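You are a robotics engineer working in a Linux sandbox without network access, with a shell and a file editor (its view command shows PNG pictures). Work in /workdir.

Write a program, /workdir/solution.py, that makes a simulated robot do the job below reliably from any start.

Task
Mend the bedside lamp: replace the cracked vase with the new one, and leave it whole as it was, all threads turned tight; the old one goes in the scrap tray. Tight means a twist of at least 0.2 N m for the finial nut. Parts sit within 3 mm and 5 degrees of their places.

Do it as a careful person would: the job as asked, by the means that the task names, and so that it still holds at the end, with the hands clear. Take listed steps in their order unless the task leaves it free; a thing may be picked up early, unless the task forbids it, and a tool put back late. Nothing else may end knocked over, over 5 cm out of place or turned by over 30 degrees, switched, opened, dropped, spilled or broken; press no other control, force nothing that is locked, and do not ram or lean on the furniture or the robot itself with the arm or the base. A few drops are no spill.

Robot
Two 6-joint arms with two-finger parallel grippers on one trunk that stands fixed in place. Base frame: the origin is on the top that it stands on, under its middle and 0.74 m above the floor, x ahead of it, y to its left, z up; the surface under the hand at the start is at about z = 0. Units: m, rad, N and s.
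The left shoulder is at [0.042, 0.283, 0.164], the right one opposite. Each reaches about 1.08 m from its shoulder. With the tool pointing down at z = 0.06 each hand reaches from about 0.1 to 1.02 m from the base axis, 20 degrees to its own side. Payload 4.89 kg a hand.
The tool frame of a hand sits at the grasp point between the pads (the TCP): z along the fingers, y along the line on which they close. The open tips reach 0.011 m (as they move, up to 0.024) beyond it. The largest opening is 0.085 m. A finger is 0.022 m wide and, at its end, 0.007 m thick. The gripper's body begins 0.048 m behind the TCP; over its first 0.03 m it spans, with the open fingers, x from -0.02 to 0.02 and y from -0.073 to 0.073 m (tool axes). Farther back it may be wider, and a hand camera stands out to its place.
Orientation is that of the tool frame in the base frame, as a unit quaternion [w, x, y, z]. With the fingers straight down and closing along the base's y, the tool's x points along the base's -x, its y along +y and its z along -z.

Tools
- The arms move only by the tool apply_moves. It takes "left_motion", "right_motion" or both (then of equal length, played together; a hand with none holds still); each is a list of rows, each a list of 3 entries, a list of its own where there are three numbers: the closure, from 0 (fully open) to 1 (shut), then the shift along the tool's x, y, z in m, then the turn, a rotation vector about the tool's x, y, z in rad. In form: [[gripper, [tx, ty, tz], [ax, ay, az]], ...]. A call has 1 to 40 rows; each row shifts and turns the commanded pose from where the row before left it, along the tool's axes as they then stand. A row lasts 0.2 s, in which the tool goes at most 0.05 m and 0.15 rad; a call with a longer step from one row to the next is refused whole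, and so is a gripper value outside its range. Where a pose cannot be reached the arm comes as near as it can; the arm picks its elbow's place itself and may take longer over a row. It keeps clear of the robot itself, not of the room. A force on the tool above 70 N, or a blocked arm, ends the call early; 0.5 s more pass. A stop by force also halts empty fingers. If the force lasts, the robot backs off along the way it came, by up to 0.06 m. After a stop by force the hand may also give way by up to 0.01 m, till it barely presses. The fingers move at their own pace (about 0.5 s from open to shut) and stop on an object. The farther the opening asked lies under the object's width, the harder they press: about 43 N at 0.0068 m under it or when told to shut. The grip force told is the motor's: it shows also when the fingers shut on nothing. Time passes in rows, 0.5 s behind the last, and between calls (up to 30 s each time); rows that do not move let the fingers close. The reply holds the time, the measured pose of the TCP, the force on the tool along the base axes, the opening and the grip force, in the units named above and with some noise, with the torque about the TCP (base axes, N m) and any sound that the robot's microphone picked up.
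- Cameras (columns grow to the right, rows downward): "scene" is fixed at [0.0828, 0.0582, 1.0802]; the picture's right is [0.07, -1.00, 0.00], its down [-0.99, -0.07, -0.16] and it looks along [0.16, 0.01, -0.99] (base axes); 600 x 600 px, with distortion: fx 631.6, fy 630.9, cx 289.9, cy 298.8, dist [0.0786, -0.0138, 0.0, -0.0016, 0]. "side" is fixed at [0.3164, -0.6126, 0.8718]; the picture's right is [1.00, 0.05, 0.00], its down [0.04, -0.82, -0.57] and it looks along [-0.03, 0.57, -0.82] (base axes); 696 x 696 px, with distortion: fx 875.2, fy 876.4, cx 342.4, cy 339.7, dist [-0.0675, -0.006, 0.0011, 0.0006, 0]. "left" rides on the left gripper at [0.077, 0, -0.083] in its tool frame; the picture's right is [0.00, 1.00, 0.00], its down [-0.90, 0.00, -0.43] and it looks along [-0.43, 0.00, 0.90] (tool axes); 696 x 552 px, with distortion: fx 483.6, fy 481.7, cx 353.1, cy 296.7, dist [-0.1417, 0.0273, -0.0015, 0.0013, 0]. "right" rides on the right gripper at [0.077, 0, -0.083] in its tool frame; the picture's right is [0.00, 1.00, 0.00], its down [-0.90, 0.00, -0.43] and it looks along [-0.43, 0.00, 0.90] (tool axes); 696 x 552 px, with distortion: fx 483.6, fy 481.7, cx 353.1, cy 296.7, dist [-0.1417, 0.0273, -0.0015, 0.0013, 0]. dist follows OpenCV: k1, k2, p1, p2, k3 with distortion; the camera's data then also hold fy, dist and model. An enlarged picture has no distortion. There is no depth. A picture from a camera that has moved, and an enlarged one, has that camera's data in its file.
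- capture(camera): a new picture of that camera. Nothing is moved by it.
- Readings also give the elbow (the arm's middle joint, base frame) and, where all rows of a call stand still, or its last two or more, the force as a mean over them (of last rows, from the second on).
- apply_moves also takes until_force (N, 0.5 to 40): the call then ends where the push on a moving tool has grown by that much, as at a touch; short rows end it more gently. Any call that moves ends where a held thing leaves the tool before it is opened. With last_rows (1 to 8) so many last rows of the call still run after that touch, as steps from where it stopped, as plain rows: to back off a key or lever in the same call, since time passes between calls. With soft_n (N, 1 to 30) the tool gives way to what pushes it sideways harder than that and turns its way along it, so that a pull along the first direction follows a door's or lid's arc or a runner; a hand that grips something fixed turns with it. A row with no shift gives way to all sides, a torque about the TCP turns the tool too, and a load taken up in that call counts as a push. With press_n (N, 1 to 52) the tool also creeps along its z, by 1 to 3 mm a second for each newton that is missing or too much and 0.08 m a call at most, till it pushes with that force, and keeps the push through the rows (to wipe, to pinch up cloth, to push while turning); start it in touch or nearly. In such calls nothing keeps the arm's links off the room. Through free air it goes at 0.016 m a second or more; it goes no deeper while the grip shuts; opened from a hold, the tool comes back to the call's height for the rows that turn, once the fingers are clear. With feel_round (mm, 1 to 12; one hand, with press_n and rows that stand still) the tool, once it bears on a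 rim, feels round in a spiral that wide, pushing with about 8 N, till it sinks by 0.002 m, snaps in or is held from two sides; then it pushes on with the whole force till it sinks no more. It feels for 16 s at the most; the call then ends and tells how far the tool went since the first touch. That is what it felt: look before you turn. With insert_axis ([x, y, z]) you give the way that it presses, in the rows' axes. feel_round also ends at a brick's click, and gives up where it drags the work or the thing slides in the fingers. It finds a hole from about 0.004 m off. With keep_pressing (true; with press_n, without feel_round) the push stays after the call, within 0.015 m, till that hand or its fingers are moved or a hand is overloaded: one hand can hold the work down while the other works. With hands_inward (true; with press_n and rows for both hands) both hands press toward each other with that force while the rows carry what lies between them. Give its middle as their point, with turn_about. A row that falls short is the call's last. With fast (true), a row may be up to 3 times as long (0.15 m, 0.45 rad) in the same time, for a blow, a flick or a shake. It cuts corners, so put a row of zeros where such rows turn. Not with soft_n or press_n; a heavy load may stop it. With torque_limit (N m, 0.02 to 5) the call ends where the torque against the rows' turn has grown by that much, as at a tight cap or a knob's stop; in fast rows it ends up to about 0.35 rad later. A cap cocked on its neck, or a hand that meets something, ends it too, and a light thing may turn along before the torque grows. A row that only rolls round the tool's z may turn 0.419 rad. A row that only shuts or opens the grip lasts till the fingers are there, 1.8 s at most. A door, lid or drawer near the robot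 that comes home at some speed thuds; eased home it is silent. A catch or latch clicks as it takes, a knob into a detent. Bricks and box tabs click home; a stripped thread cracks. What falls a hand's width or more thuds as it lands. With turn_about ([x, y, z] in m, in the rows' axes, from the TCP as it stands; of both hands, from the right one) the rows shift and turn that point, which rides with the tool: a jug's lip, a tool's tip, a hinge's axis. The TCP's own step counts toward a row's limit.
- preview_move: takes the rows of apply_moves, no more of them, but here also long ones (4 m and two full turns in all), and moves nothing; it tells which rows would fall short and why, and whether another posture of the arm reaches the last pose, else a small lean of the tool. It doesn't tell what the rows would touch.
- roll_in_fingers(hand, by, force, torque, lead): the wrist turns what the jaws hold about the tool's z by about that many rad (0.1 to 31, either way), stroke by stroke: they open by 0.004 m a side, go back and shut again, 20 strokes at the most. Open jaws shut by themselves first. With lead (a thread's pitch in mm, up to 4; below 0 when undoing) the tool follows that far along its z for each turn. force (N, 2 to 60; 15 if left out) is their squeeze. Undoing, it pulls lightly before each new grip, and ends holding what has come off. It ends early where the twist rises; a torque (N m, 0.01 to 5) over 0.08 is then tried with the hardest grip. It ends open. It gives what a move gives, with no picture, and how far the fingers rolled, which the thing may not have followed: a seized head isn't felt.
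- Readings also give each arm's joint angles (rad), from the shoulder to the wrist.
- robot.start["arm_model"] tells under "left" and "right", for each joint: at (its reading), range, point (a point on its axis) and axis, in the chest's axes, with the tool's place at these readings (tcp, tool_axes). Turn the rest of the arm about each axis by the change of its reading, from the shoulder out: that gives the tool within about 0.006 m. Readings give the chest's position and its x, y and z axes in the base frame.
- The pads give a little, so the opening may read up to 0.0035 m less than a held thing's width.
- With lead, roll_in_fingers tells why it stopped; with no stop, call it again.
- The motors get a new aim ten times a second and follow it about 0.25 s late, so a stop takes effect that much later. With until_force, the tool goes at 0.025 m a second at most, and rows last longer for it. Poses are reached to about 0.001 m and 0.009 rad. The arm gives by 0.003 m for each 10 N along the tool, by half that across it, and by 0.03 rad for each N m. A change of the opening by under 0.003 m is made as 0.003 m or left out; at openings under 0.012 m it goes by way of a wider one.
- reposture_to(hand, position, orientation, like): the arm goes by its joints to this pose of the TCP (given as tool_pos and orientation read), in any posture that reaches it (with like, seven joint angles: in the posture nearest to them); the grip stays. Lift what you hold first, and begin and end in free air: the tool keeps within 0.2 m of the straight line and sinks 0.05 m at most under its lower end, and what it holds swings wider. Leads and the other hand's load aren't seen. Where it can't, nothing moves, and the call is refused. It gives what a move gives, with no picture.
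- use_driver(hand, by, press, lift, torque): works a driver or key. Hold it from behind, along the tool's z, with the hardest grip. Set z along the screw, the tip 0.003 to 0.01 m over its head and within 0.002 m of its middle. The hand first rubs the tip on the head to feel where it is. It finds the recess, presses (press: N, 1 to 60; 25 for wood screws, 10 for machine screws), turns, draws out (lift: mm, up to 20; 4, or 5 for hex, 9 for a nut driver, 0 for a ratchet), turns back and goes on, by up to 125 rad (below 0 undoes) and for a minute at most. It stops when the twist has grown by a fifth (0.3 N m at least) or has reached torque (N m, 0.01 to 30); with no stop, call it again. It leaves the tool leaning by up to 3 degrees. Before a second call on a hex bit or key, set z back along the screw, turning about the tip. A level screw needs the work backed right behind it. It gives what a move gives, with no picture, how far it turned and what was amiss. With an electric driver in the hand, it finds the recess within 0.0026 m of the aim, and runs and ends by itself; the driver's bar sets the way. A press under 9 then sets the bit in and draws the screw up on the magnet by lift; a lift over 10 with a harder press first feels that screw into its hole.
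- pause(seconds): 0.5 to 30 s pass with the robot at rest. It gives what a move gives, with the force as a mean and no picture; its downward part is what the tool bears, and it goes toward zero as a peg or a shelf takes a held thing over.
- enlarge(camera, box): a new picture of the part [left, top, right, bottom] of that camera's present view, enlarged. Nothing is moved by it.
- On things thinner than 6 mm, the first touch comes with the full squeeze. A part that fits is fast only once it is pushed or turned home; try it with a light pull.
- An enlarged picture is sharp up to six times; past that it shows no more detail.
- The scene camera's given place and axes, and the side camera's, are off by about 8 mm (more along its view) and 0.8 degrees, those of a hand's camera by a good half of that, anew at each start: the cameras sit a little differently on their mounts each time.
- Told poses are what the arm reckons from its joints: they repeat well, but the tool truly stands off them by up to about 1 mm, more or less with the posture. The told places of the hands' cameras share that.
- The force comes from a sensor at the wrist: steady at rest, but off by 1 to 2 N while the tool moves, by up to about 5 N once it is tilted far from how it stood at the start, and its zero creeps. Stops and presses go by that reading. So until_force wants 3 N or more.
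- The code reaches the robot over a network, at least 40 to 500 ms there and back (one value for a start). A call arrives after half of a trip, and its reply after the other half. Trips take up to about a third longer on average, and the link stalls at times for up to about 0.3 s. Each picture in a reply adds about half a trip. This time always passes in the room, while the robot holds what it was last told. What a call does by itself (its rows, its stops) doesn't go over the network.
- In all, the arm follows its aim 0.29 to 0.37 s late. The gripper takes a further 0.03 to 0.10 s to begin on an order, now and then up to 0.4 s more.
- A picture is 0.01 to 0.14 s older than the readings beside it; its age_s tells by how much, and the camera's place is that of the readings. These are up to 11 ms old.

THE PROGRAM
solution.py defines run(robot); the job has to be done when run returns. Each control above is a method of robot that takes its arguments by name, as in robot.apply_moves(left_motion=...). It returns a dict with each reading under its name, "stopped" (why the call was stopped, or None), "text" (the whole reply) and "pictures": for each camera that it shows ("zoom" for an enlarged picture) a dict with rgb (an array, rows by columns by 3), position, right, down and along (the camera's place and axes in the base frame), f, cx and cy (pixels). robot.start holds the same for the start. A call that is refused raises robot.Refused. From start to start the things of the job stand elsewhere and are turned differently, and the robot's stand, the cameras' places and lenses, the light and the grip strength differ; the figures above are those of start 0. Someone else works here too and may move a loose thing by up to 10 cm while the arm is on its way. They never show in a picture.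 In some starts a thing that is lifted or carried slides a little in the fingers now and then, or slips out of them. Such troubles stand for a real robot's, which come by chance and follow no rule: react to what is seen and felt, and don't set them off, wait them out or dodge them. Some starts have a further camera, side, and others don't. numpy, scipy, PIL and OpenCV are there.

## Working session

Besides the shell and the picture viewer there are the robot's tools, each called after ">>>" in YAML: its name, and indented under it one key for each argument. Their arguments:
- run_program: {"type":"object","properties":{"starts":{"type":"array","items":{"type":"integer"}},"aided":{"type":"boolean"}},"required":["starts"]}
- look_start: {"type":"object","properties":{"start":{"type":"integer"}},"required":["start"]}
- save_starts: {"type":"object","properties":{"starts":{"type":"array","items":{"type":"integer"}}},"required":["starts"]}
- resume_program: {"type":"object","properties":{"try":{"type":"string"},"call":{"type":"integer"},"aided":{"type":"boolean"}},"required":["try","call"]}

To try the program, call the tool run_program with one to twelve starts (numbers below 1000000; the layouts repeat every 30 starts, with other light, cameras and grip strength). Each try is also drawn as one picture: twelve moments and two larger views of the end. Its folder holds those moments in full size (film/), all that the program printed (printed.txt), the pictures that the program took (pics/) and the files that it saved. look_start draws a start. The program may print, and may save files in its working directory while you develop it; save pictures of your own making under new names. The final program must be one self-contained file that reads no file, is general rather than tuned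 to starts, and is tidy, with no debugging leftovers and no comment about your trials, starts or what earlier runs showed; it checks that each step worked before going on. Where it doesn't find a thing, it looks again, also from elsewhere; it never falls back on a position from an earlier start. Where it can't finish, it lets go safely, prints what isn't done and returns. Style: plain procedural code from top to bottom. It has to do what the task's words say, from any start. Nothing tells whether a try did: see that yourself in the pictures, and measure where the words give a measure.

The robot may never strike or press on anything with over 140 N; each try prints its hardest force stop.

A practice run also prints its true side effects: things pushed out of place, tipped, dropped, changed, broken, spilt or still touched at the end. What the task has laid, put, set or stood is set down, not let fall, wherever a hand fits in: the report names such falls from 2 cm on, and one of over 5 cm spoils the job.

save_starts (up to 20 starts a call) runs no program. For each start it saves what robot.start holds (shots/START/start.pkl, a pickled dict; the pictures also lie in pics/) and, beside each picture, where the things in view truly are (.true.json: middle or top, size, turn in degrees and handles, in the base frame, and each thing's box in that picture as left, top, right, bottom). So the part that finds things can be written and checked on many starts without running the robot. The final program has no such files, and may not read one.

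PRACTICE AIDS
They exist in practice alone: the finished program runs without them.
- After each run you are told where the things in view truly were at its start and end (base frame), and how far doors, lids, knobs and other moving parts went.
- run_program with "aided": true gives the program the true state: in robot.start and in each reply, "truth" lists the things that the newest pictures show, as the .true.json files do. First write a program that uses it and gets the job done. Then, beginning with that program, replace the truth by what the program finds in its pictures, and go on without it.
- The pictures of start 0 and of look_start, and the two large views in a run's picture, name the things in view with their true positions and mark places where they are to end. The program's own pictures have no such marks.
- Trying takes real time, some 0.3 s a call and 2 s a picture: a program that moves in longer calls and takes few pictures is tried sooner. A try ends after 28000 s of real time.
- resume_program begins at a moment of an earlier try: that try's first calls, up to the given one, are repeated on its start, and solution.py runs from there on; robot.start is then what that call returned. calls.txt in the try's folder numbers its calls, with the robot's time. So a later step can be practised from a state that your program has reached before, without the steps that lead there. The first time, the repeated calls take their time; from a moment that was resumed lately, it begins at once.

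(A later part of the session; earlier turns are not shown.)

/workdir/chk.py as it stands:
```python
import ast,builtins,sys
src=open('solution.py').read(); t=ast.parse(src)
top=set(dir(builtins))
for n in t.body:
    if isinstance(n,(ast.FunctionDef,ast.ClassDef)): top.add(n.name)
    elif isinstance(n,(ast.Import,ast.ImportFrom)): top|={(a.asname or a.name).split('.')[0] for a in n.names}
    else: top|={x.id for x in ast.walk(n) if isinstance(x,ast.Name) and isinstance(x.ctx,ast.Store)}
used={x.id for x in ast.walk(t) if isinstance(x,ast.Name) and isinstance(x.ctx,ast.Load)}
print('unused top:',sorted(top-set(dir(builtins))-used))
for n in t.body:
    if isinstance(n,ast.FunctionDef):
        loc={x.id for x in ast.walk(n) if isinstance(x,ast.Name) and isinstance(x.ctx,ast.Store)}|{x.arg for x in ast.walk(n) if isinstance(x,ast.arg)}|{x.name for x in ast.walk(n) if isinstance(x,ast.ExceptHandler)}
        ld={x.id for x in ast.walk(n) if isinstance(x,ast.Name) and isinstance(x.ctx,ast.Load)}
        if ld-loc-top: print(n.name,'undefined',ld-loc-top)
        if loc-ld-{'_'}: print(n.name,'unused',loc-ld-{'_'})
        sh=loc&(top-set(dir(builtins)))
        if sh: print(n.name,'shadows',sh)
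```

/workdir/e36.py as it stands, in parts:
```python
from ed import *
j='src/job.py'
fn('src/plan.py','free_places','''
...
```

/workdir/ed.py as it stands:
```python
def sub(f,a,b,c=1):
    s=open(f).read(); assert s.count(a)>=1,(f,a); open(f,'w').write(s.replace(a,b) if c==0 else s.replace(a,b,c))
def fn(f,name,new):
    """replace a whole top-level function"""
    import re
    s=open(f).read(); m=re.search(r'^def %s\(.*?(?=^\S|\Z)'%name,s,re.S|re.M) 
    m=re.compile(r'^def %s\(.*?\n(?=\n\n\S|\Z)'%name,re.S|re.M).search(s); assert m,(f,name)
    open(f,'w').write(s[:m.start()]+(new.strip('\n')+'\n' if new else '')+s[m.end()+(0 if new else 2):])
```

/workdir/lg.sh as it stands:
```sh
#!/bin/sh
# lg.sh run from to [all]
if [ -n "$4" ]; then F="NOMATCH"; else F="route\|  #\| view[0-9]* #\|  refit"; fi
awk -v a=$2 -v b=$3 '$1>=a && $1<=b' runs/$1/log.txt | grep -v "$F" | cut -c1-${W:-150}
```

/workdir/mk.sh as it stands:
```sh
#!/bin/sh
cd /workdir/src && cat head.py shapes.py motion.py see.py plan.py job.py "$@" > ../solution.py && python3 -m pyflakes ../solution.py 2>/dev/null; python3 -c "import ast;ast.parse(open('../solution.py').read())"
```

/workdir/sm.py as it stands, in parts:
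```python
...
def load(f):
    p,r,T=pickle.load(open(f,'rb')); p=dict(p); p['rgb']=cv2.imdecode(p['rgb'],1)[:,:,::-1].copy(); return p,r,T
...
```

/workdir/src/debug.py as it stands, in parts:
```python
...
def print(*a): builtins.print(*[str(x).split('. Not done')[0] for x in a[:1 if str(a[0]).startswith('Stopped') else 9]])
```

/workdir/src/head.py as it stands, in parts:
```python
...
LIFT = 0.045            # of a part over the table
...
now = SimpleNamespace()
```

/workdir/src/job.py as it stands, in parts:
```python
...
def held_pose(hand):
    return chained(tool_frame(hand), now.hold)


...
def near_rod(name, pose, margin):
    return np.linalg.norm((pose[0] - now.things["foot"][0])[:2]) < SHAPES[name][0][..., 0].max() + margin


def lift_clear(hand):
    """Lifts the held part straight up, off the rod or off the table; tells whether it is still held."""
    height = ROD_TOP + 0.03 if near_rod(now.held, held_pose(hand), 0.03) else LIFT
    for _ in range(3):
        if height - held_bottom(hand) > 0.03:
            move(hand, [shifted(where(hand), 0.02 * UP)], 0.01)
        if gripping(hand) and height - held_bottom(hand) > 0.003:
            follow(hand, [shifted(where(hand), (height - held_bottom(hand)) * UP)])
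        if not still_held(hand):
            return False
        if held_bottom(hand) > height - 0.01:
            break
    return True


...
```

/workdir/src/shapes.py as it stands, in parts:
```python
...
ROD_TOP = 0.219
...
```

```bash
cd /workdir && W=170 ./lg.sh 026_start13 150 216 1 | grep -v "refit" | cut -c1-170; python3 - <<'E'
import pickle
st=pickle.load(open('shots/13/start.pkl','rb')); print(st['arm_model']['left']['point'][0],st['chest position'])
E
```

```text
 150.9    #90 r [0.2742, 0.1001, 0.3557, 1.568, 0.0014] F[0.8, 0.1, -2.4] T-0.02 w0.0207 
 150.9    view14 #91
 150.9  still_held right -> True err [0.3, 0.2, 0.6] tilt 1
 150.9  > set_aside shade
 150.9   route [0.0, 0.2194, 0.1516, 1.568, 0.009] -> [0.36, 0.15]
 155.2     #93 r [0.2141, 0.2269, 0.3399, 1.568, 0.0057] F[0.7, 0.5, -1.2] T0.0 w0.0000 heard: thud
 155.2   !! DROP
 155.2  set_aside  -> False
 155.2  > give_up_hold right
 156.9     #94 r [0.2141, 0.2269, 0.3398, 1.568, 0.0057] F[0.7, 0.7, -1.3] T0.01 w0.0850 
 158.0     #96 r [0.2145, 0.2256, 0.4196, 1.568, 0.0071] F[0.7, 0.3, -2.1] T-0.02 w0.0846 
 158.0  > locate right shade
 158.0   route [0.2184, 0.2586, 0.196, 1.434, -0.3] -> [0.2]
 160.2     #98 r [0.2177, 0.259, 0.1961, 1.4364, -0.2986] F[0.4, 0.0, -0.7] T-0.02 w0.0850 
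 160.2     view15 #99
 160.2   recognise shade (view15) -> ([0.2367, 0.2107, 0.0105],ax[-0.11, -0.14, 0.98])
 160.2   route [0.2513, 0.1965, 0.1722, 2.3916, 0.15] -> [0.17]
 169.3     #101 r [0.2514, 0.1969, 0.1722, 2.394, 0.1528] F[-0.3, 0.1, -0.7] T-0.01 w0.0850 
 169.3     view16 #102
 169.3   recognise shade (view15,view16) -> ([0.2391, 0.2165, 0.0121],ax[-0.01, 0.12, 0.99])
 169.3   inspect right shade -> view15 err [1.1, -6.5, 1.1] tilt 7
 169.3  locate  -> view15 err [1.1, -6.5, 1.1] tilt 7
 169.3  > restage right shade view15
 169.3   route [0.2391, 0.2165, 0.2001, 1.0472, 0.0] -> [0.2, 0.2]
 191.8     #104 r [0.2382, 0.2161, 0.2, 1.0455, -0.004] F[0.3, -0.4, -1.4] T-0.01 w0.0452 
 191.8   approach right ([0.2391, 0.2165, 0.1201, 1.0472, 0.0],[0.2391, 0.2165, 0.1201, 1.5708, 0.0],[0.2391, 0.2165, 0.1201, 0.5236, 0.0],..50) -> [0.2391, 0.2165, 0.120
 191.8     view17 #105
 191.8   seen_in_place shade (view15,view17) -> True err [1.3, -8.4, 1.1] tilt 7
 196.0     #106 r [0.2396, 0.2157, 0.1201, 1.0428, 0.0003] F[-0.4, -0.1, -0.9] T-0.01 w0.0452 
 196.0     view18 #107
 196.0   seen_in_place shade (view15,view17,view18) -> True err [1.3, -8.3, 1.1] tilt 7
 197.2     #108 r [0.2397, 0.2157, 0.1202, 1.0428, 0.0003] F[0.0, 0.0, -0.8] T-0.01 w0.0452 
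 198.1     #109 r [0.2397, 0.2142, 0.1202, 1.0517, -0.0037] F[-0.3, 0.2, -0.4] T0.0 w0.0452 
 199.0     #110 r [0.2397, 0.2142, 0.1202, 1.0517, -0.0037] F[-0.2, 0.0, -0.3] T0.0 w0.0452 
 200.3     #111 r [0.2394, 0.2147, 0.1206, 1.0517, -0.0003] F[-0.9, 1.5, -0.3] T0.0 w0.0187 
 200.3   !! MOVED shade [0.238, 0.223, 0.059] -> [0.246, 0.223, 0.06] tilt 8
 201.6     #112 r [0.2395, 0.2145, 0.1399, 1.0517, 0.0013] F[-0.8, 0.6, -2.1] T-0.01 w0.0187 
 202.4     #113 r [0.2396, 0.2146, 0.1525, 1.05, -0.002] F[0.8, -0.2, -1.9] T-0.02 w0.0187 
 202.4     view19 #114
 202.4   still_held right -> True err [-5.1, -8.4, 3.5] tilt 8 SLID [-4.4 -0.8 -3.6]
 202.4   > set_aside shade right
 202.4    route [0.0011, 0.2234, 0.1476, 1.05, -0.0749] -> [0.2, 0.2, 0.15]
 206.9      #116 r [0.0006, 0.2233, 0.146, 1.0471, -0.0697] F[0.2, -0.5, -2.0] T-0.02 w0.0187 
 206.9    !! MOVED new vase [0.26, 0.239, 0.043] -> [0.171, 0.24, 0.026] tilt 95
 206.9      view20 #117
 206.9    still_held right -> True err [-5.3, -7.9, 4.1] tilt 12
 209.5      #118 r [0.001, 0.2237, 0.1224, 1.0484, -0.072] F[0.3, 0.0, -2.1] T-0.02 w0.0183 STOP[stopped in row 6 (right hand): the force on the tool changed by as muc] 
 211.1      #119 r [0.0012, 0.2237, 0.1167, 1.0484, -0.072] F[0.4, 0.3, -1.6] T0.0 w0.0183 STOP[stopped in row 5 (right hand): the force on the tool changed by as muc] 
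 211.1    lower right 0.030 -> True
 212.4      #120 r [0.0013, 0.2237, 0.1167, 1.0471, -0.0697] F[-0.2, -0.3, -0.7] T-0.02 w0.0452 
 212.4    !! MOVED shade [0.007, 0.234, 0.055] -> [0.006, 0.232, 0.048] tilt 0
 213.6      #122 r [0.0038, 0.2288, 0.197, 1.0484, -0.072] F[0.1, -0.3, -1.7] T-0.02 w0.0452 
 213.6      view21 #123
 213.6    seen_in_place shade (view21) -> True err [0.4, -0.4, 0.0] tilt 0
 213.6 route [0.0038, 0.2288, 0.38, 1.0484, -0.072] -> [0.38]
 215.5   #125 r [0.0048, 0.2288, 0.3802, 1.0471, -0.0697] F[0.1, -0.5, -1.7] T-0.02 w0.0452 
[0.06, 0.42, 0.0] [-0.0001, 0.0001, 0.164]
```

View /workdir/runs/026_start13/film.png

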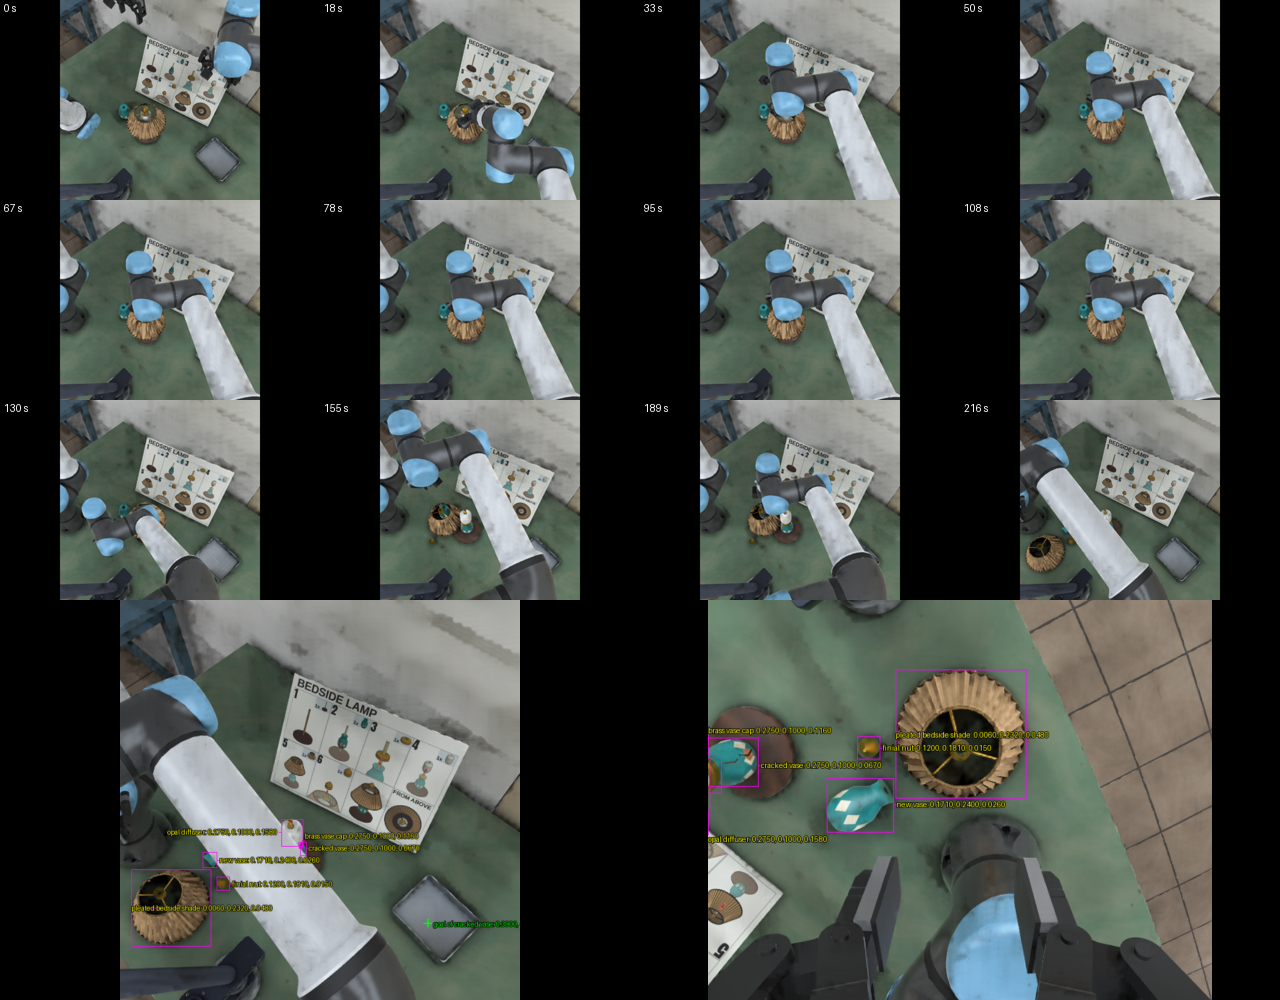

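```bash
cd /workdir && python3 - <<'E'
from ed import *
sub('src/job.py','''    """Lifts the held part straight up, off the rod or off the table; tells whether it is still held."""
    height = ROD_TOP + 0.03 if near_rod(now.held, held_pose(hand), 0.03) else LIFT
''','''    """Lifts the held part straight up, off the rod or off the table; tells whether it is still held.

    The shade may have come down over another part."""
    height = 0.115 if now.held == "shade" else LIFT
    if near_rod(now.held, held_pose(hand), 0.03):
        height = ROD_TOP + 0.03
''')
E
W=170 ./lg.sh 026_start2 315 450 | cut -c1-170; W=170 ./lg.sh 026_start11 438 600 | cut -c1-150 | grep -v "lower right"
```

```text
 321.4   !! DROP
 321.4  thread  -> False
 321.4  > give_up_hold right
 324.8  > take_from_table new vase
 324.8   > locate right new vase
 329.4    recognise new vase (view36) -> ([0.0339, 0.079, 0.0289],ax[-1.0, 0.09, -0.03])
 329.4    inspect right new vase -> None err [2.6, -0.0, 1.7] tilt 95
 336.4    recognise new vase (view37) -> ([0.0336, 0.0785, 0.0289],ax[-0.99, 0.11, -0.03])
 336.4    inspect right new vase -> None err [2.4, 0.2, 1.7] tilt 95
 352.1    recognise new vase (view38,view39,view40) -> ([0.0351, 0.0801, 0.0289],ax[-0.99, 0.12, -0.03])
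 352.1    inspect right new vase -> None err [3.9, 2.0, 1.7] tilt 95
 380.0    recognise new vase (view41,view42,view43,..4) -> ([0.0334, 0.0792, 0.0289],ax[-0.99, 0.11, -0.03])
 380.0    inspect right new vase -> None err [2.2, 1.1, 1.7] tilt 95
 380.0   locate  -> None err [2.2, 1.1, 1.7] tilt 95
 380.0   > restage right new vase None
 380.0   > call_in_left 
 412.8   > locate left new vase
 415.8    recognise new vase (view47) -> ([0.0302, 0.0806, 0.0289],ax[-1.0, 0.08, -0.03])
 423.3    recognise new vase (view47,view48) -> ([0.0308, 0.0814, 0.0289],ax[-1.0, 0.07, -0.03])
 423.3    inspect left new vase -> view47 err [-0.6, 1.5, 1.7] tilt 95
 423.3   locate  -> view47 err [-0.6, 1.5, 1.7] tilt 95
 423.3   > restage left new vase view47
 423.3    approach left () -> None
 423.3    approach left () -> None
 423.3    UNREACHABLE [-0.0215, 0.0852, 0.1005, -3.2101, -0.9]
 423.3    UNREACHABLE [-0.0215, 0.0852, 0.1005, -3.2101, -0.9]
 423.3    UNREACHABLE [-0.0215, 0.0852, 0.1005, -3.2101, -0.9]
 423.3    UNREACHABLE [-0.0268, 0.0856, 0.0975, -3.2101, -1.1]
 423.3    UNREACHABLE [-0.0268, 0.0856, 0.0975, -3.2101, -1.1]
 423.3    UNREACHABLE [-0.0268, 0.0856, 0.0975, -3.2101, -1.1]
 423.3    approach left ([-0.0215, 0.0852, 0.0555, -3.2101, -0.9],[-0.0268, 0.0856, 0.0525, -3.2101, -1.1]) -> None
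 423.3   UNREACHABLE [-0.058, 0.9264, 0.4642, 1.55, 0.0]
 423.3   UNREACHABLE [-0.058, 0.9264, 0.4642, 1.55, 0.0]
 440.0   seen_in_place diffuser (view53,view55,view56) -> True err [-0.2, -0.9, -0.0] tilt 0
 446.0  still_held right -> True err [0.1, 0.4, -1.1] tilt 0 SLID [ 9.6 -0.2 13.2]
 447.8  still_held right -> True err [1.1, 0.1, -1.0] tilt 0
 447.8  > thread diffuser
 453.5   still_held right -> True err [0.8, 0.8, -0.5] tilt 1
 453.5  thread  -> False
 453.5  still_held right -> True err [0.8, 0.8, -0.5] tilt 1
 453.5  > set_aside diffuser
 462.3   still_held right -> True err [0.4, 0.2, -0.6] tilt 1
 471.7   seen_in_place diffuser (view62) -> True err [0.9, 0.2, 0.0] tilt 0
 471.7  > take_from_table diffuser
 471.7   > locate right diffuser
 474.6    recognise diffuser (view63) -> ([0.6001, -0.42, 0.0],ax[0.0, 0.0, 1.0])
 478.9    recognise diffuser (view63,view64) -> ([0.6001, -0.4198, 0.0],ax[0.0, 0.0, 1.0])
 478.9    inspect right diffuser -> view63 err [1.1, 0.2, 0.0] tilt 0
 478.9   locate  -> view63 err [1.1, 0.2, 0.0] tilt 0
 484.4   approach right ([0.5951, -0.4206, 0.0322, 0.1494, 0.68],[0.5951, -0.4196, 0.0322, -0.0506, 0.68],[0.5954, -0.4216, 0.0322, 0.3494, 0.68],..18
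 484.4   seen_in_place diffuser (view63,view65) -> True err [1.1, 0.1, 0.0] tilt 0
 489.2   seen_in_place diffuser (view63,view65,view66) -> True err [1.1, 0.1, 0.0] tilt 0
 495.2  still_held right -> True err [-0.1, 0.3, 0.1] tilt 1
 495.2  > thread diffuser
 504.0   still_held right -> True err [0.4, 2.2, 0.7] tilt 2
 504.0   likeliest_shift () -> [0.0, 0.0, 0.0]
 514.5   still_held right -> True err [1.3, 3.3, 0.0] tilt 3
 514.5   likeliest_shift ([0.0001, 0.0006, -0.0002]) -> [0.0, -0.0007, 0.0]
 522.3   still_held right -> True err [1.3, 3.1, -0.4] tilt 3
 522.3   likeliest_shift ([0.0001, 0.0006, -0.0002],[0.0001, -0.0007, -0.0003]) -> [-0.001, 0.0, 0.0]
 527.9   still_held right -> True err [0.6, 2.6, 0.2] tilt 3
 527.9   likeliest_shift ([0.0001, 0.0006, -0.0002],[0.0001, -0.0007, -0.0003],[-0.0012, 0.0003, -0.0004]) -> [-0.0007, -0.0005, 0.0]
 534.7   still_held right -> True err [0.6, 3.2, -0.4] tilt 3
 534.7   likeliest_shift ([0.0001, 0.0006, -0.0002],[0.0001, -0.0007, -0.0003],[-0.0012, 0.0003, -0.0004],..4) -> [0.0023, -0.0003, 0.0]
 541.5   still_held right -> True err [0.8, 2.6, -0.5] tilt 3
 541.5   likeliest_shift ([0.0001, 0.0006, -0.0002],[0.0001, -0.0007, -0.0003],[-0.0012, 0.0003, -0.0004],..5) -> [-0.002, -0.002, 0.0]
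 548.7   still_held right -> True err [1.3, 2.8, -0.9] tilt 3
 548.7   likeliest_shift ([0.0001, 0.0006, -0.0002],[0.0001, -0.0007, -0.0003],[-0.0012, 0.0003, -0.0004],..6) -> [-0.001, 0.0028, 0.0]
 554.4   still_held right -> True err [1.2, 3.0, -0.1] tilt 3
 554.4   likeliest_shift ([0.0001, 0.0006, -0.0002],[0.0001, -0.0007, -0.0003],[-0.0012, 0.0003, -0.0004],..7) -> [-0.0015, 0.0025, 0.0]
 563.5   still_held right -> True err [1.0, 2.8, -0.8] tilt 3
 563.5   likeliest_shift ([0.0001, 0.0006, -0.0002],[0.0001, -0.0007, -0.0003],[-0.0012, 0.0003, -0.0004],..8) -> [-0.0017, 0.0025, 0.0]
 569.1   still_held right -> True err [1.1, 2.8, -0.2] tilt 3
 569.1   likeliest_shift ([0.0001, 0.0006, -0.0002],[0.0001, -0.0007, -0.0003],[-0.0012, 0.0003, -0.0004],..9) -> [0.0008, 0.0028, 0.0]
 576.0   still_held right -> True err [0.9, 2.8, -0.7] tilt 3
 576.0   likeliest_shift ([0.0001, 0.0006, -0.0002],[0.0001, -0.0007, -0.0003],[-0.0012, 0.0003, -0.0004],..10) -> [0.001, 0.0028, 0.0]
 581.8   still_held right -> True err [0.6, 3.0, -0.3] tilt 3
 581.8   likeliest_shift ([0.0001, 0.0006, -0.0002],[0.0001, -0.0007, -0.0003],[-0.0012, 0.0003, -0.0004],..11) -> [0.001, 0.0028, 0.0]
 591.2   still_held right -> True err [0.7, 2.8, -0.4] tilt 3
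 591.2   likeliest_shift ([0.0001, 0.0006, -0.0002],[0.0001, -0.0007, -0.0003],[-0.0012, 0.0003, -0.0004],..12) -> [0.001, 0.0038, 0.0]
 600.0   still_held right -> True err [1.4, 2.2, -1.1] tilt 2
```

View /workdir/runs/026_start2/film.png

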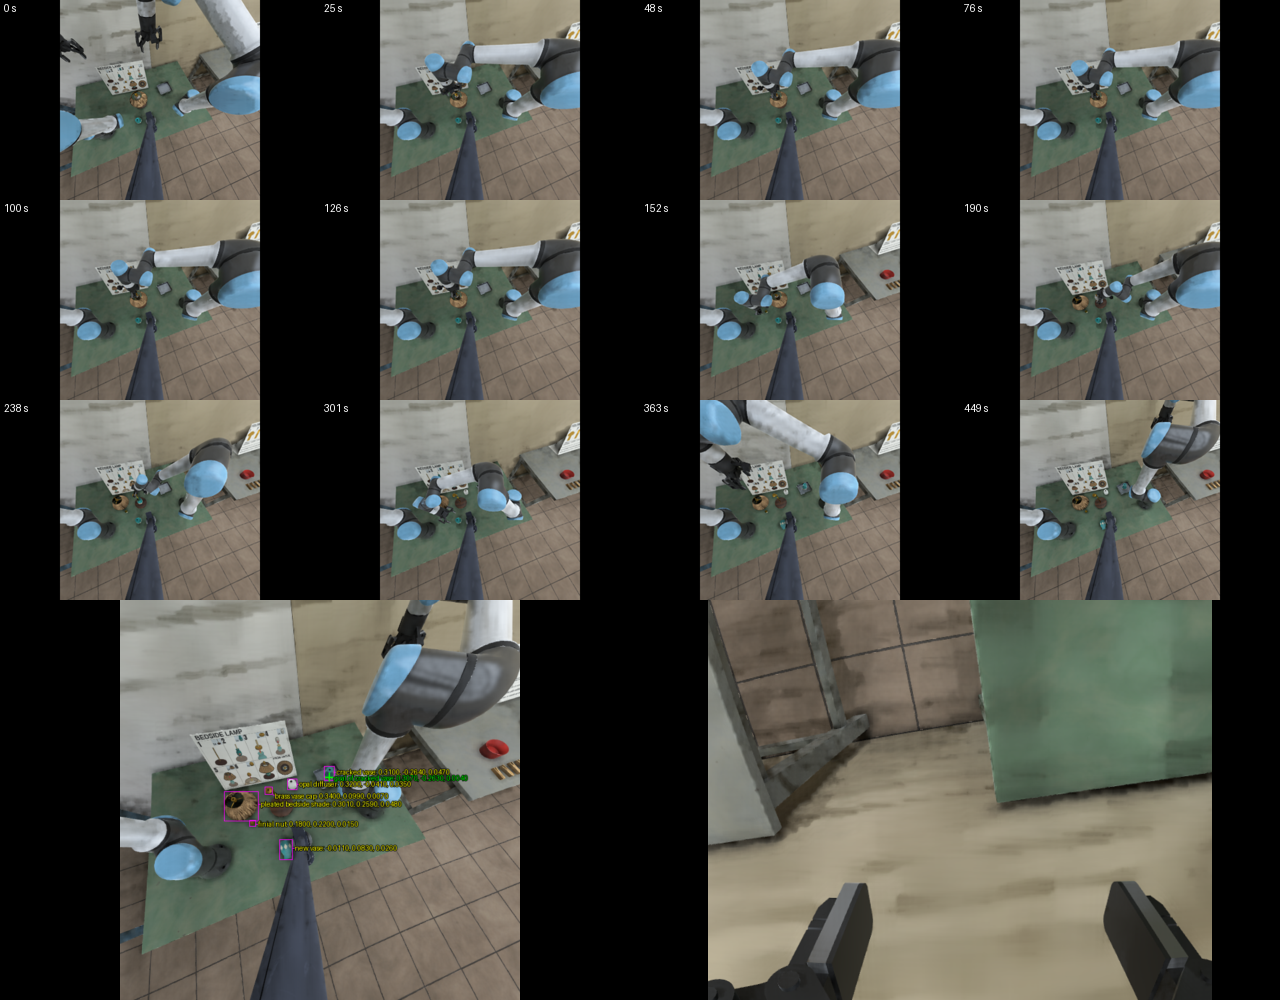

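```bash
cd /workdir && ./mk.sh && python3 chk.py && wc -l solution.py && grep -n "truth\|open(\|pickle\|print(\|start \|trial\|debug" solution.py; sed -n 1,100p solution.py; md5sum solution.py
```

```text
unused top: ['run']
work_through unused {None}
1572 solution.py
1568:        print("The lamp is mended and the cracked vase is in the scrap tray.")
1571:        print(f"Stopped: {trouble}. Not done: {', '.join(undone)}.")
"""Mends the bedside lamp.

The right hand unscrews the finial, lifts the shade, the diffuser and the cap off the rod, stands the cracked vase in
the scrap tray, and builds the lamp up again round the new vase. Things are found by fitting their shapes to the hand
camera's pictures. The left hand only fetches a fallen part that the right one can't get at. Units: m, rad, N.
"""
from types import SimpleNamespace

import cv2
import numpy as np
from scipy.ndimage import convolve1d
from scipy.sparse.csgraph import dijkstra
from scipy.spatial import cKDTree
from scipy.spatial.transform import Rotation

UP = np.array([0.0, 0.0, 1.0])
ORIGIN = (np.zeros(3), np.eye(3))
STILL = [0.0, 0.0, 0.0]
SIDE = {"right": 1, "left": -1}

TIGHT = 0.2             # the twist asked for on the finial, N m
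PITCH = 0.0015          # of the finial's thread
STROKE = 5.6            # the wrist's roll from one grip on the finial to the next
GIVE = 0.0003           # of the arm along the tool, per newton
STANDOFF = 0.08         # from a grip, back along the fingers
LIFT = 0.045            # of a part over the table
TILTS = (-1.25, 0.72)   # the hand's range of tilt near the table
CELL = 0.004            # of the table's chart

# How far from a shape's outline to search for an edge, round by round.
FAR = (0.018, 0.014, 0.01, 0.006, 0.003)
NEAR = (0.008, 0.005, 0.003, 0.002, 0.0015)
FINE = (0.004, 0.003, 0.002, 0.0015)

# Poses from which the right hand's camera overlooks the table: the first choice, and others for a second look.
VANTAGES = [[(0.46, -0.36, 0.48, 0.0, -0.4), (0.36, -0.1, 0.5, 0.0, -0.4), (0.24, 0.16, 0.44, 1.2, -0.1)],
            [(0.2, 0.05, 0.45, 2.2, 0.0), (0.33, 0.1, 0.45, 0.6, 0.0), (0.42, -0.25, 0.42, 1.2, -0.2),
             (0.45, -0.3, 0.45, -1.8, 0.0)]]

# What is known at present; see begin().
now = SimpleNamespace()


# ---------------------------------------------------------------- the things

def lathe(*profile):
    """A convex piece as rings of points, turned from (radius, height) pairs in mm."""
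    angles = np.linspace(0, 2 * np.pi, 48, endpoint=False)
    return np.array([np.c_[r * np.cos(angles), r * np.sin(angles), np.full(48, h)] for r, h in profile]) / 1000


def loft(*profile):
    """A convex piece as rings of points, from rectangles given as (half length, half width, height) in mm."""
    square = np.linspace([(1, 1), (-1, 1), (-1, -1), (1, -1)], [(-1, 1), (-1, -1), (1, -1), (1, 1)], 24, False, axis=1)
    return np.array([np.c_[square.reshape(-1, 2) * (x, y), np.full(96, h)] for x, y, h in profile]) / 1000


VASE = [lathe((17.5, 0), (26.3, 12), (28, 32), (26.8, 47.5), (16.2, 68)), lathe((16, 79.5), (18.8, 85))]
SHAPES = {
    "foot": [lathe((65.6, 0), (65.8, 11.3), (54.5, 19.8), (15, 24)), lathe((4.6, 24), (4.7, 218))],
    "old vase": VASE,
    "new vase": VASE,
    "cap": [lathe((20.5, 0), (21, 8.8), (11, 14))],
    "diffuser": [lathe((16.2, 0), (24.1, 14.1), (24.1, 55.9), (16.2, 70))],
    "shade": [lathe((86.5, 2.7), (48.4, 82)), lathe((11.3, 80), (11.4, 96))],
    "finial": [lathe((11.5, 0), (13, 4), (13.5, 15.5), (9.7, 21.7), (1.5, 30))],
    "tray": [loft((75, 65, 0), (75, 65, 30))],
    "leaflet": [loft((96, 210, 0), (1, 210, 265))],
}
MATERIAL = {"foot": "tan", "old vase": "teal", "new vase": "teal", "cap": "brass", "diffuser": "grey", "shade": "tan",
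            "finial": "brass", "tray": "grey", "leaflet": "grey"}

# The heights of the parts' bottoms on the lamp, and of the mouth of the shade's hole over its bottom.
SEAT = {"old vase": 0.024, "new vase": 0.024, "cap": 0.109, "diffuser": 0.123, "shade": 0.113, "finial": 0.209}
HOLE_HEIGHT = {"shade": 0.08}
ROD_TOP = 0.219
CHAMFER = 0.0024

# The leans at which a part can come to rest when it falls over.
LEANS = {"old vase": (1.6, 1.8, np.pi), "new vase": (1.6, 1.8, np.pi), "cap": (np.pi / 2, 2.5, np.pi),
         "diffuser": (np.pi / 2,), "shade": (0.25, 0.9, 2.02, np.pi), "finial": (np.pi / 2, 2.3)}

# Grips: the hand's tilt, the height on the part that is gripped, that point's x and z in the tool's axes, the opening.
# The rod rises through a part's middle, so the low parts are taken from the side, with the palm clear of it.
GRIPS = {"old vase": (0.68, 0.024, 0, 0.010, 0.085), "new vase": (0.68, 0.024, 0, 0.010, 0.085),
         "cap": (0.45, 0.005, 0.005, 0.0205, 0.075), "diffuser": (0.68, 0.026, 0, 0.008, 0.085),
         "shade": (0, 0.096, 0, 0.0125, 0.045), "finial": (0, 0.011, 0, 0.014, 0.05)}

# The hand camera's place and its line of sight between the fingers, in the tool's axes.
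EYE, GAZE = np.array([0.077, 0, -0.083]), np.array([-0.36, 0, 0.93])

# The hand's body and camera as spheres (x, y, z, radius) in the tool's axes.
HAND = np.array([(0, 0.055, -0.04, 0.02), (0, -0.055, -0.04, 0.02), (0, 0.05, -0.07, 0.023), (0, -0.05, -0.07, 0.023),
                 (0, 0, -0.08, 0.033), (0, 0, -0.115, 0.04), (0, 0, -0.16, 0.042), (0, 0, -0.2, 0.05),
                 (0.085, 0, -0.097, 0.028), (0.055, 0, -0.125, 0.02)])


# ---------------------------------------------------------------- geometry
# A hand's pose is [x, y, z, azimuth, tilt]: the fingers lean by the tilt from straight down toward the azimuth and
# close along a level line. A thing's pose is (the middle of its bottom, its axes).
26fab1fc9e688321d5e0994edc789db2  solution.py
```

>>> run_program:
  starts: [1212,1213,1214,1215,1216,1217,1218,1219,1220,1221,1222,1223]

```text
start 1212: the program ran to its end; ended at 628 s after 366 calls; force stops 0; side effects: none; picture: runs/027_start1212/film.png
truly, at the start (base frame, m): new vase middle [0.178, 0.27, 0.043], turned -169.0 degrees; brass vase cap middle [0.325, 0.05, 0.116], turned -90.0 degrees; opal diffuser middle [0.325, 0.05, 0.158], turned -90.0 degrees; pleated bedside shade middle [0.325, 0.05, 0.161], turned -90.0 degrees; finial nut middle [0.325, 0.05, 0.224], turned -90.0 degrees; cracked vase middle [0.325, 0.05, 0.067], turned -90.0 degrees; old scrap top [0.327, -0.291, 0.004], turned -116.0 degrees; leaflet middle [0.565, 0.012, 0.133], turned -82.0 degrees
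truly, at the end (base frame, m): new vase middle [0.325, 0.049, 0.067], turned 168.0 degrees; brass vase cap middle [0.325, 0.049, 0.116], turned -88.0 degrees; opal diffuser middle [0.325, 0.049, 0.158], turned -90.0 degrees; pleated bedside shade middle [0.326, 0.049, 0.161], turned -91.0 degrees; finial nut middle [0.325, 0.05, 0.224], turned 54.0 degrees; cracked vase middle [0.33, -0.292, 0.047], turned 132.0 degrees; old scrap top [0.327, -0.291, 0.004], turned -116.0 degrees; weighted lamp foot middle [0.325, 0.05, 0.109], turned -90.0 degrees; leaflet middle [0.565, 0.012, 0.133], turned -82.0 degrees
The lamp is mended and the cracked vase is in the scrap tray.

start 1213: the program ran to its end; ended at 590 s after 343 calls; force stops 0; side effects: none; picture: runs/027_start1213/film.png
truly, at the start (base frame, m): new vase middle [0.26, 0.239, 0.043], turned 126.0 degrees; opal diffuser middle [0.275, 0.1, 0.158], turned -90.0 degrees; pleated bedside shade middle [0.275, 0.1, 0.161], turned -90.0 degrees; finial nut middle [0.275, 0.1, 0.224], turned -90.0 degrees; cracked vase middle [0.275, 0.1, 0.067], turned -90.0 degrees; old scrap top [0.39, -0.225, 0.004], turned -95.0 degrees; leaflet middle [0.535, 0.126, 0.133], turned -76.0 degrees; scrap tray middle [0.39, -0.225, 0.015], turned -95.0 degrees
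truly, at the end (base frame, m): new vase middle [0.275, 0.101, 0.067], turned 131.0 degrees; brass vase cap middle [0.275, 0.101, 0.116], turned -89.0 degrees; opal diffuser middle [0.275, 0.1, 0.158], turned -79.0 degrees; pleated bedside shade middle [0.275, 0.1, 0.161], turned -90.0 degrees; finial nut middle [0.275, 0.1, 0.224], turned 65.0 degrees; cracked vase middle [0.391, -0.224, 0.047], turned 170.0 degrees; old scrap top [0.39, -0.225, 0.004], turned -95.0 degrees; weighted lamp foot middle [0.275, 0.1, 0.109], turned -90.0 degrees; leaflet middle [0.535, 0.126, 0.133], turned -76.0 degrees
The lamp is mended and the cracked vase is in the scrap tray.

start 1214: the program ran to its end; ended at 603 s after 369 calls; force stops 0; side effects: none; picture: runs/027_start1214/film.png
truly, at the start (base frame, m): new vase middle [0.178, 0.206, 0.043], turned -145.0 degrees; opal diffuser middle [0.275, 0.05, 0.158], turned -90.0 degrees; pleated bedside shade middle [0.275, 0.05, 0.161], turned -90.0 degrees; finial nut middle [0.275, 0.05, 0.224], turned -90.0 degrees; cracked vase middle [0.275, 0.05, 0.067], turned -90.0 degrees; old scrap top [0.315, -0.182, 0.004], turned -123.0 degrees; leaflet middle [0.565, 0.016, 0.133], turned -98.0 degrees
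truly, at the end (base frame, m): new vase middle [0.274, 0.05, 0.067], turned 163.0 degrees; brass vase cap middle [0.275, 0.05, 0.116], turned -82.0 degrees; opal diffuser middle [0.275, 0.05, 0.158], turned -90.0 degrees; pleated bedside shade middle [0.275, 0.05, 0.161], turned -94.0 degrees; finial nut middle [0.275, 0.05, 0.224], turned 59.0 degrees; cracked vase middle [0.319, -0.181, 0.047], turned -166.0 degrees; weighted lamp foot middle [0.275, 0.05, 0.109], turned -90.0 degrees; leaflet middle [0.565, 0.016, 0.133], turned -98.0 degrees; scrap tray middle [0.315, -0.182, 0.015], turned -123.0 degrees
The lamp is mended and the cracked vase is in the scrap tray.

start 1215: the program ran to its end; ended at 607 s after 364 calls; force stops 0; side effects: none; picture: runs/027_start1215/film.png
truly, at the start (base frame, m): new vase middle [0.248, 0.228, 0.043], turned 86.0 degrees; brass vase cap middle [0.275, 0.1, 0.116], turned -90.0 degrees; opal diffuser middle [0.275, 0.1, 0.158], turned -90.0 degrees; pleated bedside shade middle [0.275, 0.1, 0.161], turned -90.0 degrees; finial nut middle [0.275, 0.1, 0.224], turned -90.0 degrees; cracked vase middle [0.275, 0.1, 0.067], turned -90.0 degrees; old scrap top [0.256, -0.164, 0.004], turned -60.0 degrees; leaflet middle [0.564, 0.109, 0.133], turned -85.0 degrees
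truly, at the end (base frame, m): new vase middle [0.276, 0.101, 0.067], turned 88.0 degrees; brass vase cap middle [0.276, 0.101, 0.116], turned -10.0 degrees; opal diffuser middle [0.275, 0.101, 0.158], turned -91.0 degrees; pleated bedside shade middle [0.276, 0.101, 0.161], turned -92.0 degrees; finial nut middle [0.275, 0.1, 0.224], turned 54.0 degrees; cracked vase middle [0.258, -0.163, 0.047], turned -23.0 degrees; old scrap top [0.256, -0.164, 0.004], turned -60.0 degrees; weighted lamp foot middle [0.275, 0.1, 0.109], turned -90.0 degrees; leaflet middle [0.564, 0.109, 0.133], turned -85.0 degrees
The lamp is mended and the cracked vase is in the scrap tray.

start 1216: the program ran to its end; ended at 641 s after 385 calls; force stops 0; side effects: none; picture: runs/027_start1216/film.png
truly, at the start (base frame, m): new vase middle [0.141, 0.214, 0.043], turned 99.0 degrees; opal diffuser middle [0.275, 0.1, 0.158], turned -90.0 degrees; pleated bedside shade middle [0.275, 0.1, 0.161], turned -90.0 degrees; finial nut middle [0.275, 0.1, 0.224], turned -90.0 degrees; cracked vase middle [0.275, 0.1, 0.067], turned -90.0 degrees; old scrap top [0.288, -0.148, 0.004], turned -87.0 degrees; leaflet middle [0.491, 0.021, 0.133], turned -88.0 degrees; scrap tray middle [0.288, -0.148, 0.015], turned -87.0 degrees
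truly, at the end (base frame, m): new vase middle [0.275, 0.099, 0.067], turned 62.0 degrees; brass vase cap middle [0.275, 0.099, 0.116], turned -87.0 degrees; opal diffuser middle [0.275, 0.099, 0.158], turned -102.0 degrees; pleated bedside shade middle [0.275, 0.1, 0.161], turned -91.0 degrees; finial nut middle [0.275, 0.1, 0.224], turned 57.0 degrees; cracked vase middle [0.286, -0.145, 0.047], turned 180.0 degrees; old scrap top [0.288, -0.148, 0.004], turned -87.0 degrees; weighted lamp foot middle [0.275, 0.1, 0.109], turned -90.0 degrees; leaflet middle [0.491, 0.021, 0.133], turned -88.0 degrees; scrap tray middle [0.288, -0.148, 0.015], turned -87.0 degrees
The lamp is mended and the cracked vase is in the scrap tray.

start 1217: the program ran to its end; ended at 715 s after 391 calls; force stops 0; side effects: none; picture: runs/027_start1217/film.png
truly, at the start (base frame, m): new vase middle [0.255, 0.227, 0.043], turned -142.0 degrees; opal diffuser middle [0.275, 0.1, 0.158], turned -90.0 degrees; pleated bedside shade middle [0.275, 0.1, 0.161], turned -90.0 degrees; finial nut middle [0.275, 0.1, 0.224], turned -90.0 degrees; cracked vase middle [0.275, 0.1, 0.067], turned -90.0 degrees; old scrap top [0.353, -0.204, 0.004], turned -94.0 degrees; leaflet middle [0.528, 0.148, 0.133], turned -90.0 degrees
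truly, at the end (base frame, m): new vase middle [0.275, 0.099, 0.067], turned -83.0 degrees; opal diffuser middle [0.275, 0.099, 0.158], turned -85.0 degrees; pleated bedside shade middle [0.275, 0.1, 0.161], turned -90.0 degrees; finial nut middle [0.275, 0.1, 0.224], turned 68.0 degrees; cracked vase middle [0.355, -0.203, 0.047], turned 162.0 degrees; old scrap top [0.353, -0.204, 0.004], turned -94.0 degrees; weighted lamp foot middle [0.275, 0.1, 0.109], turned -90.0 degrees; leaflet middle [0.528, 0.148, 0.133], turned -90.0 degrees
The lamp is mended and the cracked vase is in the scrap tray.

start 1218: the program ran to its end; ended at 553 s after 337 calls; force stops 0; side effects: none; picture: runs/027_start1218/film.png
truly, at the start (base frame, m): new vase middle [0.176, 0.193, 0.043], turned -137.0 degrees; brass vase cap middle [0.325, 0.1, 0.116], turned -90.0 degrees; opal diffuser middle [0.325, 0.1, 0.158], turned -90.0 degrees; pleated bedside shade middle [0.325, 0.1, 0.161], turned -90.0 degrees; finial nut middle [0.325, 0.1, 0.224], turned -90.0 degrees; cracked vase middle [0.325, 0.1, 0.067], turned -90.0 degrees; old scrap top [0.367, -0.214, 0.004], turned -56.0 degrees; leaflet middle [0.568, 0.128, 0.133], turned -101.0 degrees
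truly, at the end (base frame, m): new vase middle [0.325, 0.101, 0.067], turned -165.0 degrees; brass vase cap middle [0.325, 0.1, 0.116], turned -84.0 degrees; opal diffuser middle [0.325, 0.1, 0.158], turned -89.0 degrees; pleated bedside shade middle [0.325, 0.1, 0.161], turned -90.0 degrees; finial nut middle [0.325, 0.1, 0.224], turned 53.0 degrees; cracked vase middle [0.368, -0.213, 0.047], turned -45.0 degrees; old scrap top [0.367, -0.214, 0.004], turned -56.0 degrees; weighted lamp foot middle [0.325, 0.1, 0.109], turned -90.0 degrees; leaflet middle [0.568, 0.128, 0.133], turned -101.0 degrees
The lamp is mended and the cracked vase is in the scrap tray.

start 1219: the program ran to its end; ended at 690 s after 371 calls; force stops 0; side effects: none; picture: runs/027_start1219/film.png
truly, at the start (base frame, m): new vase middle [0.394, 0.014, 0.043], turned 61.0 degrees; brass vase cap middle [0.275, 0.0, 0.116], turned -90.0 degrees; opal diffuser middle [0.275, 0.0, 0.158], turned -90.0 degrees; pleated bedside shade middle [0.275, 0.0, 0.161], turned -90.0 degrees; finial nut middle [0.275, 0.0, 0.224], turned -90.0 degrees; cracked vase middle [0.275, 0.0, 0.067], turned -90.0 degrees; old scrap top [0.409, -0.284, 0.004], turned -94.0 degrees; leaflet middle [0.565, 0.065, 0.133], turned -90.0 degrees; scrap tray middle [0.409, -0.284, 0.015], turned -94.0 degrees
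truly, at the end (base frame, m): new vase middle [0.275, 0.0, 0.067], turned 104.0 degrees; brass vase cap middle [0.275, 0.0, 0.116], turned -88.0 degrees; opal diffuser middle [0.275, 0.0, 0.158], turned 108.0 degrees; pleated bedside shade middle [0.275, 0.0, 0.161], turned -90.0 degrees; finial nut middle [0.275, 0.0, 0.224], turned 51.0 degrees; cracked vase middle [0.411, -0.284, 0.047], turned 120.0 degrees; old scrap top [0.409, -0.284, 0.004], turned -94.0 degrees; weighted lamp foot middle [0.275, 0.0, 0.109], turned -90.0 degrees; leaflet middle [0.565, 0.065, 0.133], turned -90.0 degrees
The lamp is mended and the cracked vase is in the scrap tray.

start 1220: the program ran to its end; ended at 561 s after 341 calls; force stops 0; side effects: none; picture: runs/027_start1220/film.png
truly, at the start (base frame, m): new vase middle [0.228, 0.226, 0.043], turned -22.0 degrees; brass vase cap middle [0.275, 0.1, 0.116], turned -90.0 degrees; opal diffuser middle [0.275, 0.1, 0.158], turned -90.0 degrees; pleated bedside shade middle [0.275, 0.1, 0.161], turned -90.0 degrees; finial nut middle [0.275, 0.1, 0.224], turned -90.0 degrees; cracked vase middle [0.275, 0.1, 0.067], turned -90.0 degrees; old scrap top [0.257, -0.205, 0.004], turned -82.0 degrees; leaflet middle [0.567, 0.2, 0.133], turned -85.0 degrees
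truly, at the end (base frame, m): new vase middle [0.275, 0.1, 0.067], turned -20.0 degrees; brass vase cap middle [0.276, 0.1, 0.116], turned -88.0 degrees; opal diffuser middle [0.276, 0.099, 0.158], turned -170.0 degrees; pleated bedside shade middle [0.276, 0.099, 0.161], turned -90.0 degrees; finial nut middle [0.275, 0.1, 0.224], turned 65.0 degrees; old scrap top [0.257, -0.205, 0.004], turned -82.0 degrees; weighted lamp foot middle [0.275, 0.1, 0.109], turned -90.0 degrees; leaflet middle [0.567, 0.2, 0.133], turned -85.0 degrees
The lamp is mended and the cracked vase is in the scrap tray.

start 1221: the program ran to its end; ended at 840 s after 446 calls; force stops 0; side effects: none; picture: runs/027_start1221/film.png
truly, at the start (base frame, m): new vase middle [0.115, 0.166, 0.043], turned -45.0 degrees; opal diffuser middle [0.275, 0.1, 0.158], turned -90.0 degrees; pleated bedside shade middle [0.275, 0.1, 0.161], turned -90.0 degrees; finial nut middle [0.275, 0.1, 0.224], turned -90.0 degrees; cracked vase middle [0.275, 0.1, 0.067], turned -90.0 degrees; old scrap top [0.257, -0.141, 0.004], turned -109.0 degrees; leaflet middle [0.52, 0.194, 0.133], turned -104.0 degrees; weighted lamp foot middle [0.275, 0.1, 0.109], turned -90.0 degrees
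truly, at the end (base frame, m): new vase middle [0.274, 0.1, 0.067], turned 6.0 degrees; brass vase cap middle [0.274, 0.1, 0.116], turned -45.0 degrees; opal diffuser middle [0.274, 0.099, 0.158], turned -90.0 degrees; pleated bedside shade middle [0.274, 0.1, 0.161], turned -91.0 degrees; finial nut middle [0.274, 0.1, 0.224], turned 70.0 degrees; cracked vase middle [0.258, -0.142, 0.047], turned -13.0 degrees; old scrap top [0.257, -0.141, 0.004], turned -109.0 degrees; weighted lamp foot middle [0.274, 0.1, 0.109], turned -90.0 degrees; leaflet middle [0.52, 0.194, 0.133], turned -104.0 degrees; scrap tray middle [0.257, -0.141, 0.015], turned -109.0 degrees
The lamp is mended and the cracked vase is in the scrap tray.

start 1222: the program ran to its end; ended at 572 s after 351 calls; force stops 0; side effects: none; picture: runs/027_start1222/film.png
truly, at the start (base frame, m): new vase middle [0.105, 0.198, 0.043], turned 123.0 degrees; brass vase cap middle [0.325, 0.05, 0.116], turned -90.0 degrees; opal diffuser middle [0.325, 0.05, 0.158], turned -90.0 degrees; pleated bedside shade middle [0.325, 0.05, 0.161], turned -90.0 degrees; finial nut middle [0.325, 0.05, 0.224], turned -90.0 degrees; cracked vase middle [0.325, 0.05, 0.067], turned -90.0 degrees; old scrap top [0.324, -0.329, 0.004], turned -62.0 degrees; leaflet middle [0.581, 0.148, 0.133], turned -99.0 degrees
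truly, at the end (base frame, m): new vase middle [0.325, 0.051, 0.067], turned 59.0 degrees; brass vase cap middle [0.325, 0.051, 0.116], turned -87.0 degrees; opal diffuser middle [0.325, 0.05, 0.158], turned -88.0 degrees; pleated bedside shade middle [0.325, 0.05, 0.161], turned -91.0 degrees; finial nut middle [0.325, 0.05, 0.224], turned 55.0 degrees; cracked vase middle [0.327, -0.33, 0.047], turned 112.0 degrees; old scrap top [0.324, -0.329, 0.004], turned -62.0 degrees; weighted lamp foot middle [0.325, 0.05, 0.109], turned -90.0 degrees; leaflet middle [0.581, 0.148, 0.133], turned -99.0 degrees
The lamp is mended and the cracked vase is in the scrap tray.

start 1223: the program ran to its end; ended at 681 s after 384 calls; force stops 0; side effects: none; picture: runs/027_start1223/film.png
truly, at the start (base frame, m): new vase middle [0.19, 0.248, 0.043], turned 55.0 degrees; opal diffuser middle [0.275, 0.0, 0.158], turned -90.0 degrees; pleated bedside shade middle [0.275, 0.0, 0.161], turned -90.0 degrees; finial nut middle [0.275, 0.0, 0.224], turned -90.0 degrees; cracked vase middle [0.275, 0.0, 0.067], turned -90.0 degrees; old scrap top [0.264, -0.31, 0.004], turned -72.0 degrees; leaflet middle [0.577, -0.021, 0.133], turned -90.0 degrees
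truly, at the end (base frame, m): new vase middle [0.274, -0.001, 0.067], turned -28.0 degrees; brass vase cap middle [0.275, -0.001, 0.116], turned -87.0 degrees; opal diffuser middle [0.275, -0.001, 0.158], turned -86.0 degrees; pleated bedside shade middle [0.274, 0.0, 0.161], turned -91.0 degrees; finial nut middle [0.275, 0.0, 0.224], turned 55.0 degrees; cracked vase middle [0.264, -0.309, 0.047], turned 72.0 degrees; old scrap top [0.264, -0.31, 0.004], turned -72.0 degrees; weighted lamp foot middle [0.275, 0.0, 0.109], turned -90.0 degrees; leaflet middle [0.577, -0.021, 0.133], turned -90.0 degrees
The lamp is mended and the cracked vase is in the scrap tray.
```

```bash
cd /workdir && tail -12 runs/027_start1221/calls.txt | cut -c1-260; ls runs/027_start1220 runs/027_start1220/film; ls runs/027_start1220/pics | head -5; ls runs/027_start1220/pics | wc -l; grep -c . runs/027_start12*/calls.txt; grep -il "thud\|left the tool" runs/027_*/calls.txt
```

```text
435 824.5 s apply_moves
436 826.2 s apply_moves
437 830.4 s apply_moves
438 831.9 s apply_moves
439 833.6 s apply_moves
440 835.0 s apply_moves
441 836.5 s apply_moves
442 836.8 s preview_move
443 838.1 s apply_moves
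444 838.3 s capture
445 838.8 s preview_move
446 840.1 s apply_moves
runs/027_start1220:
calls.txt
film
film.png
pics
printed.txt
solution.py

runs/027_start1220/film:
00_0s.png
01_28s.png
02_55s.png
03_80s.png
04_102s.png
05_135s.png
06_183s.png
07_231s.png
08_297s.png
09_369s.png
10_461s.png
11_561s.png
000_left.json
000_left.png
000_right.json
000_right.png
000_scene.json
144
runs/027_start1212/calls.txt:366
runs/027_start1213/calls.txt:343
runs/027_start1214/calls.txt:369
runs/027_start1215/calls.txt:364
runs/027_start1216/calls.txt:385
runs/027_start1217/calls.txt:391
runs/027_start1218/calls.txt:337
runs/027_start1219/calls.txt:371
runs/027_start1220/calls.txt:341
runs/027_start1221/calls.txt:446
runs/027_start1222/calls.txt:351
runs/027_start1223/calls.txt:384
```

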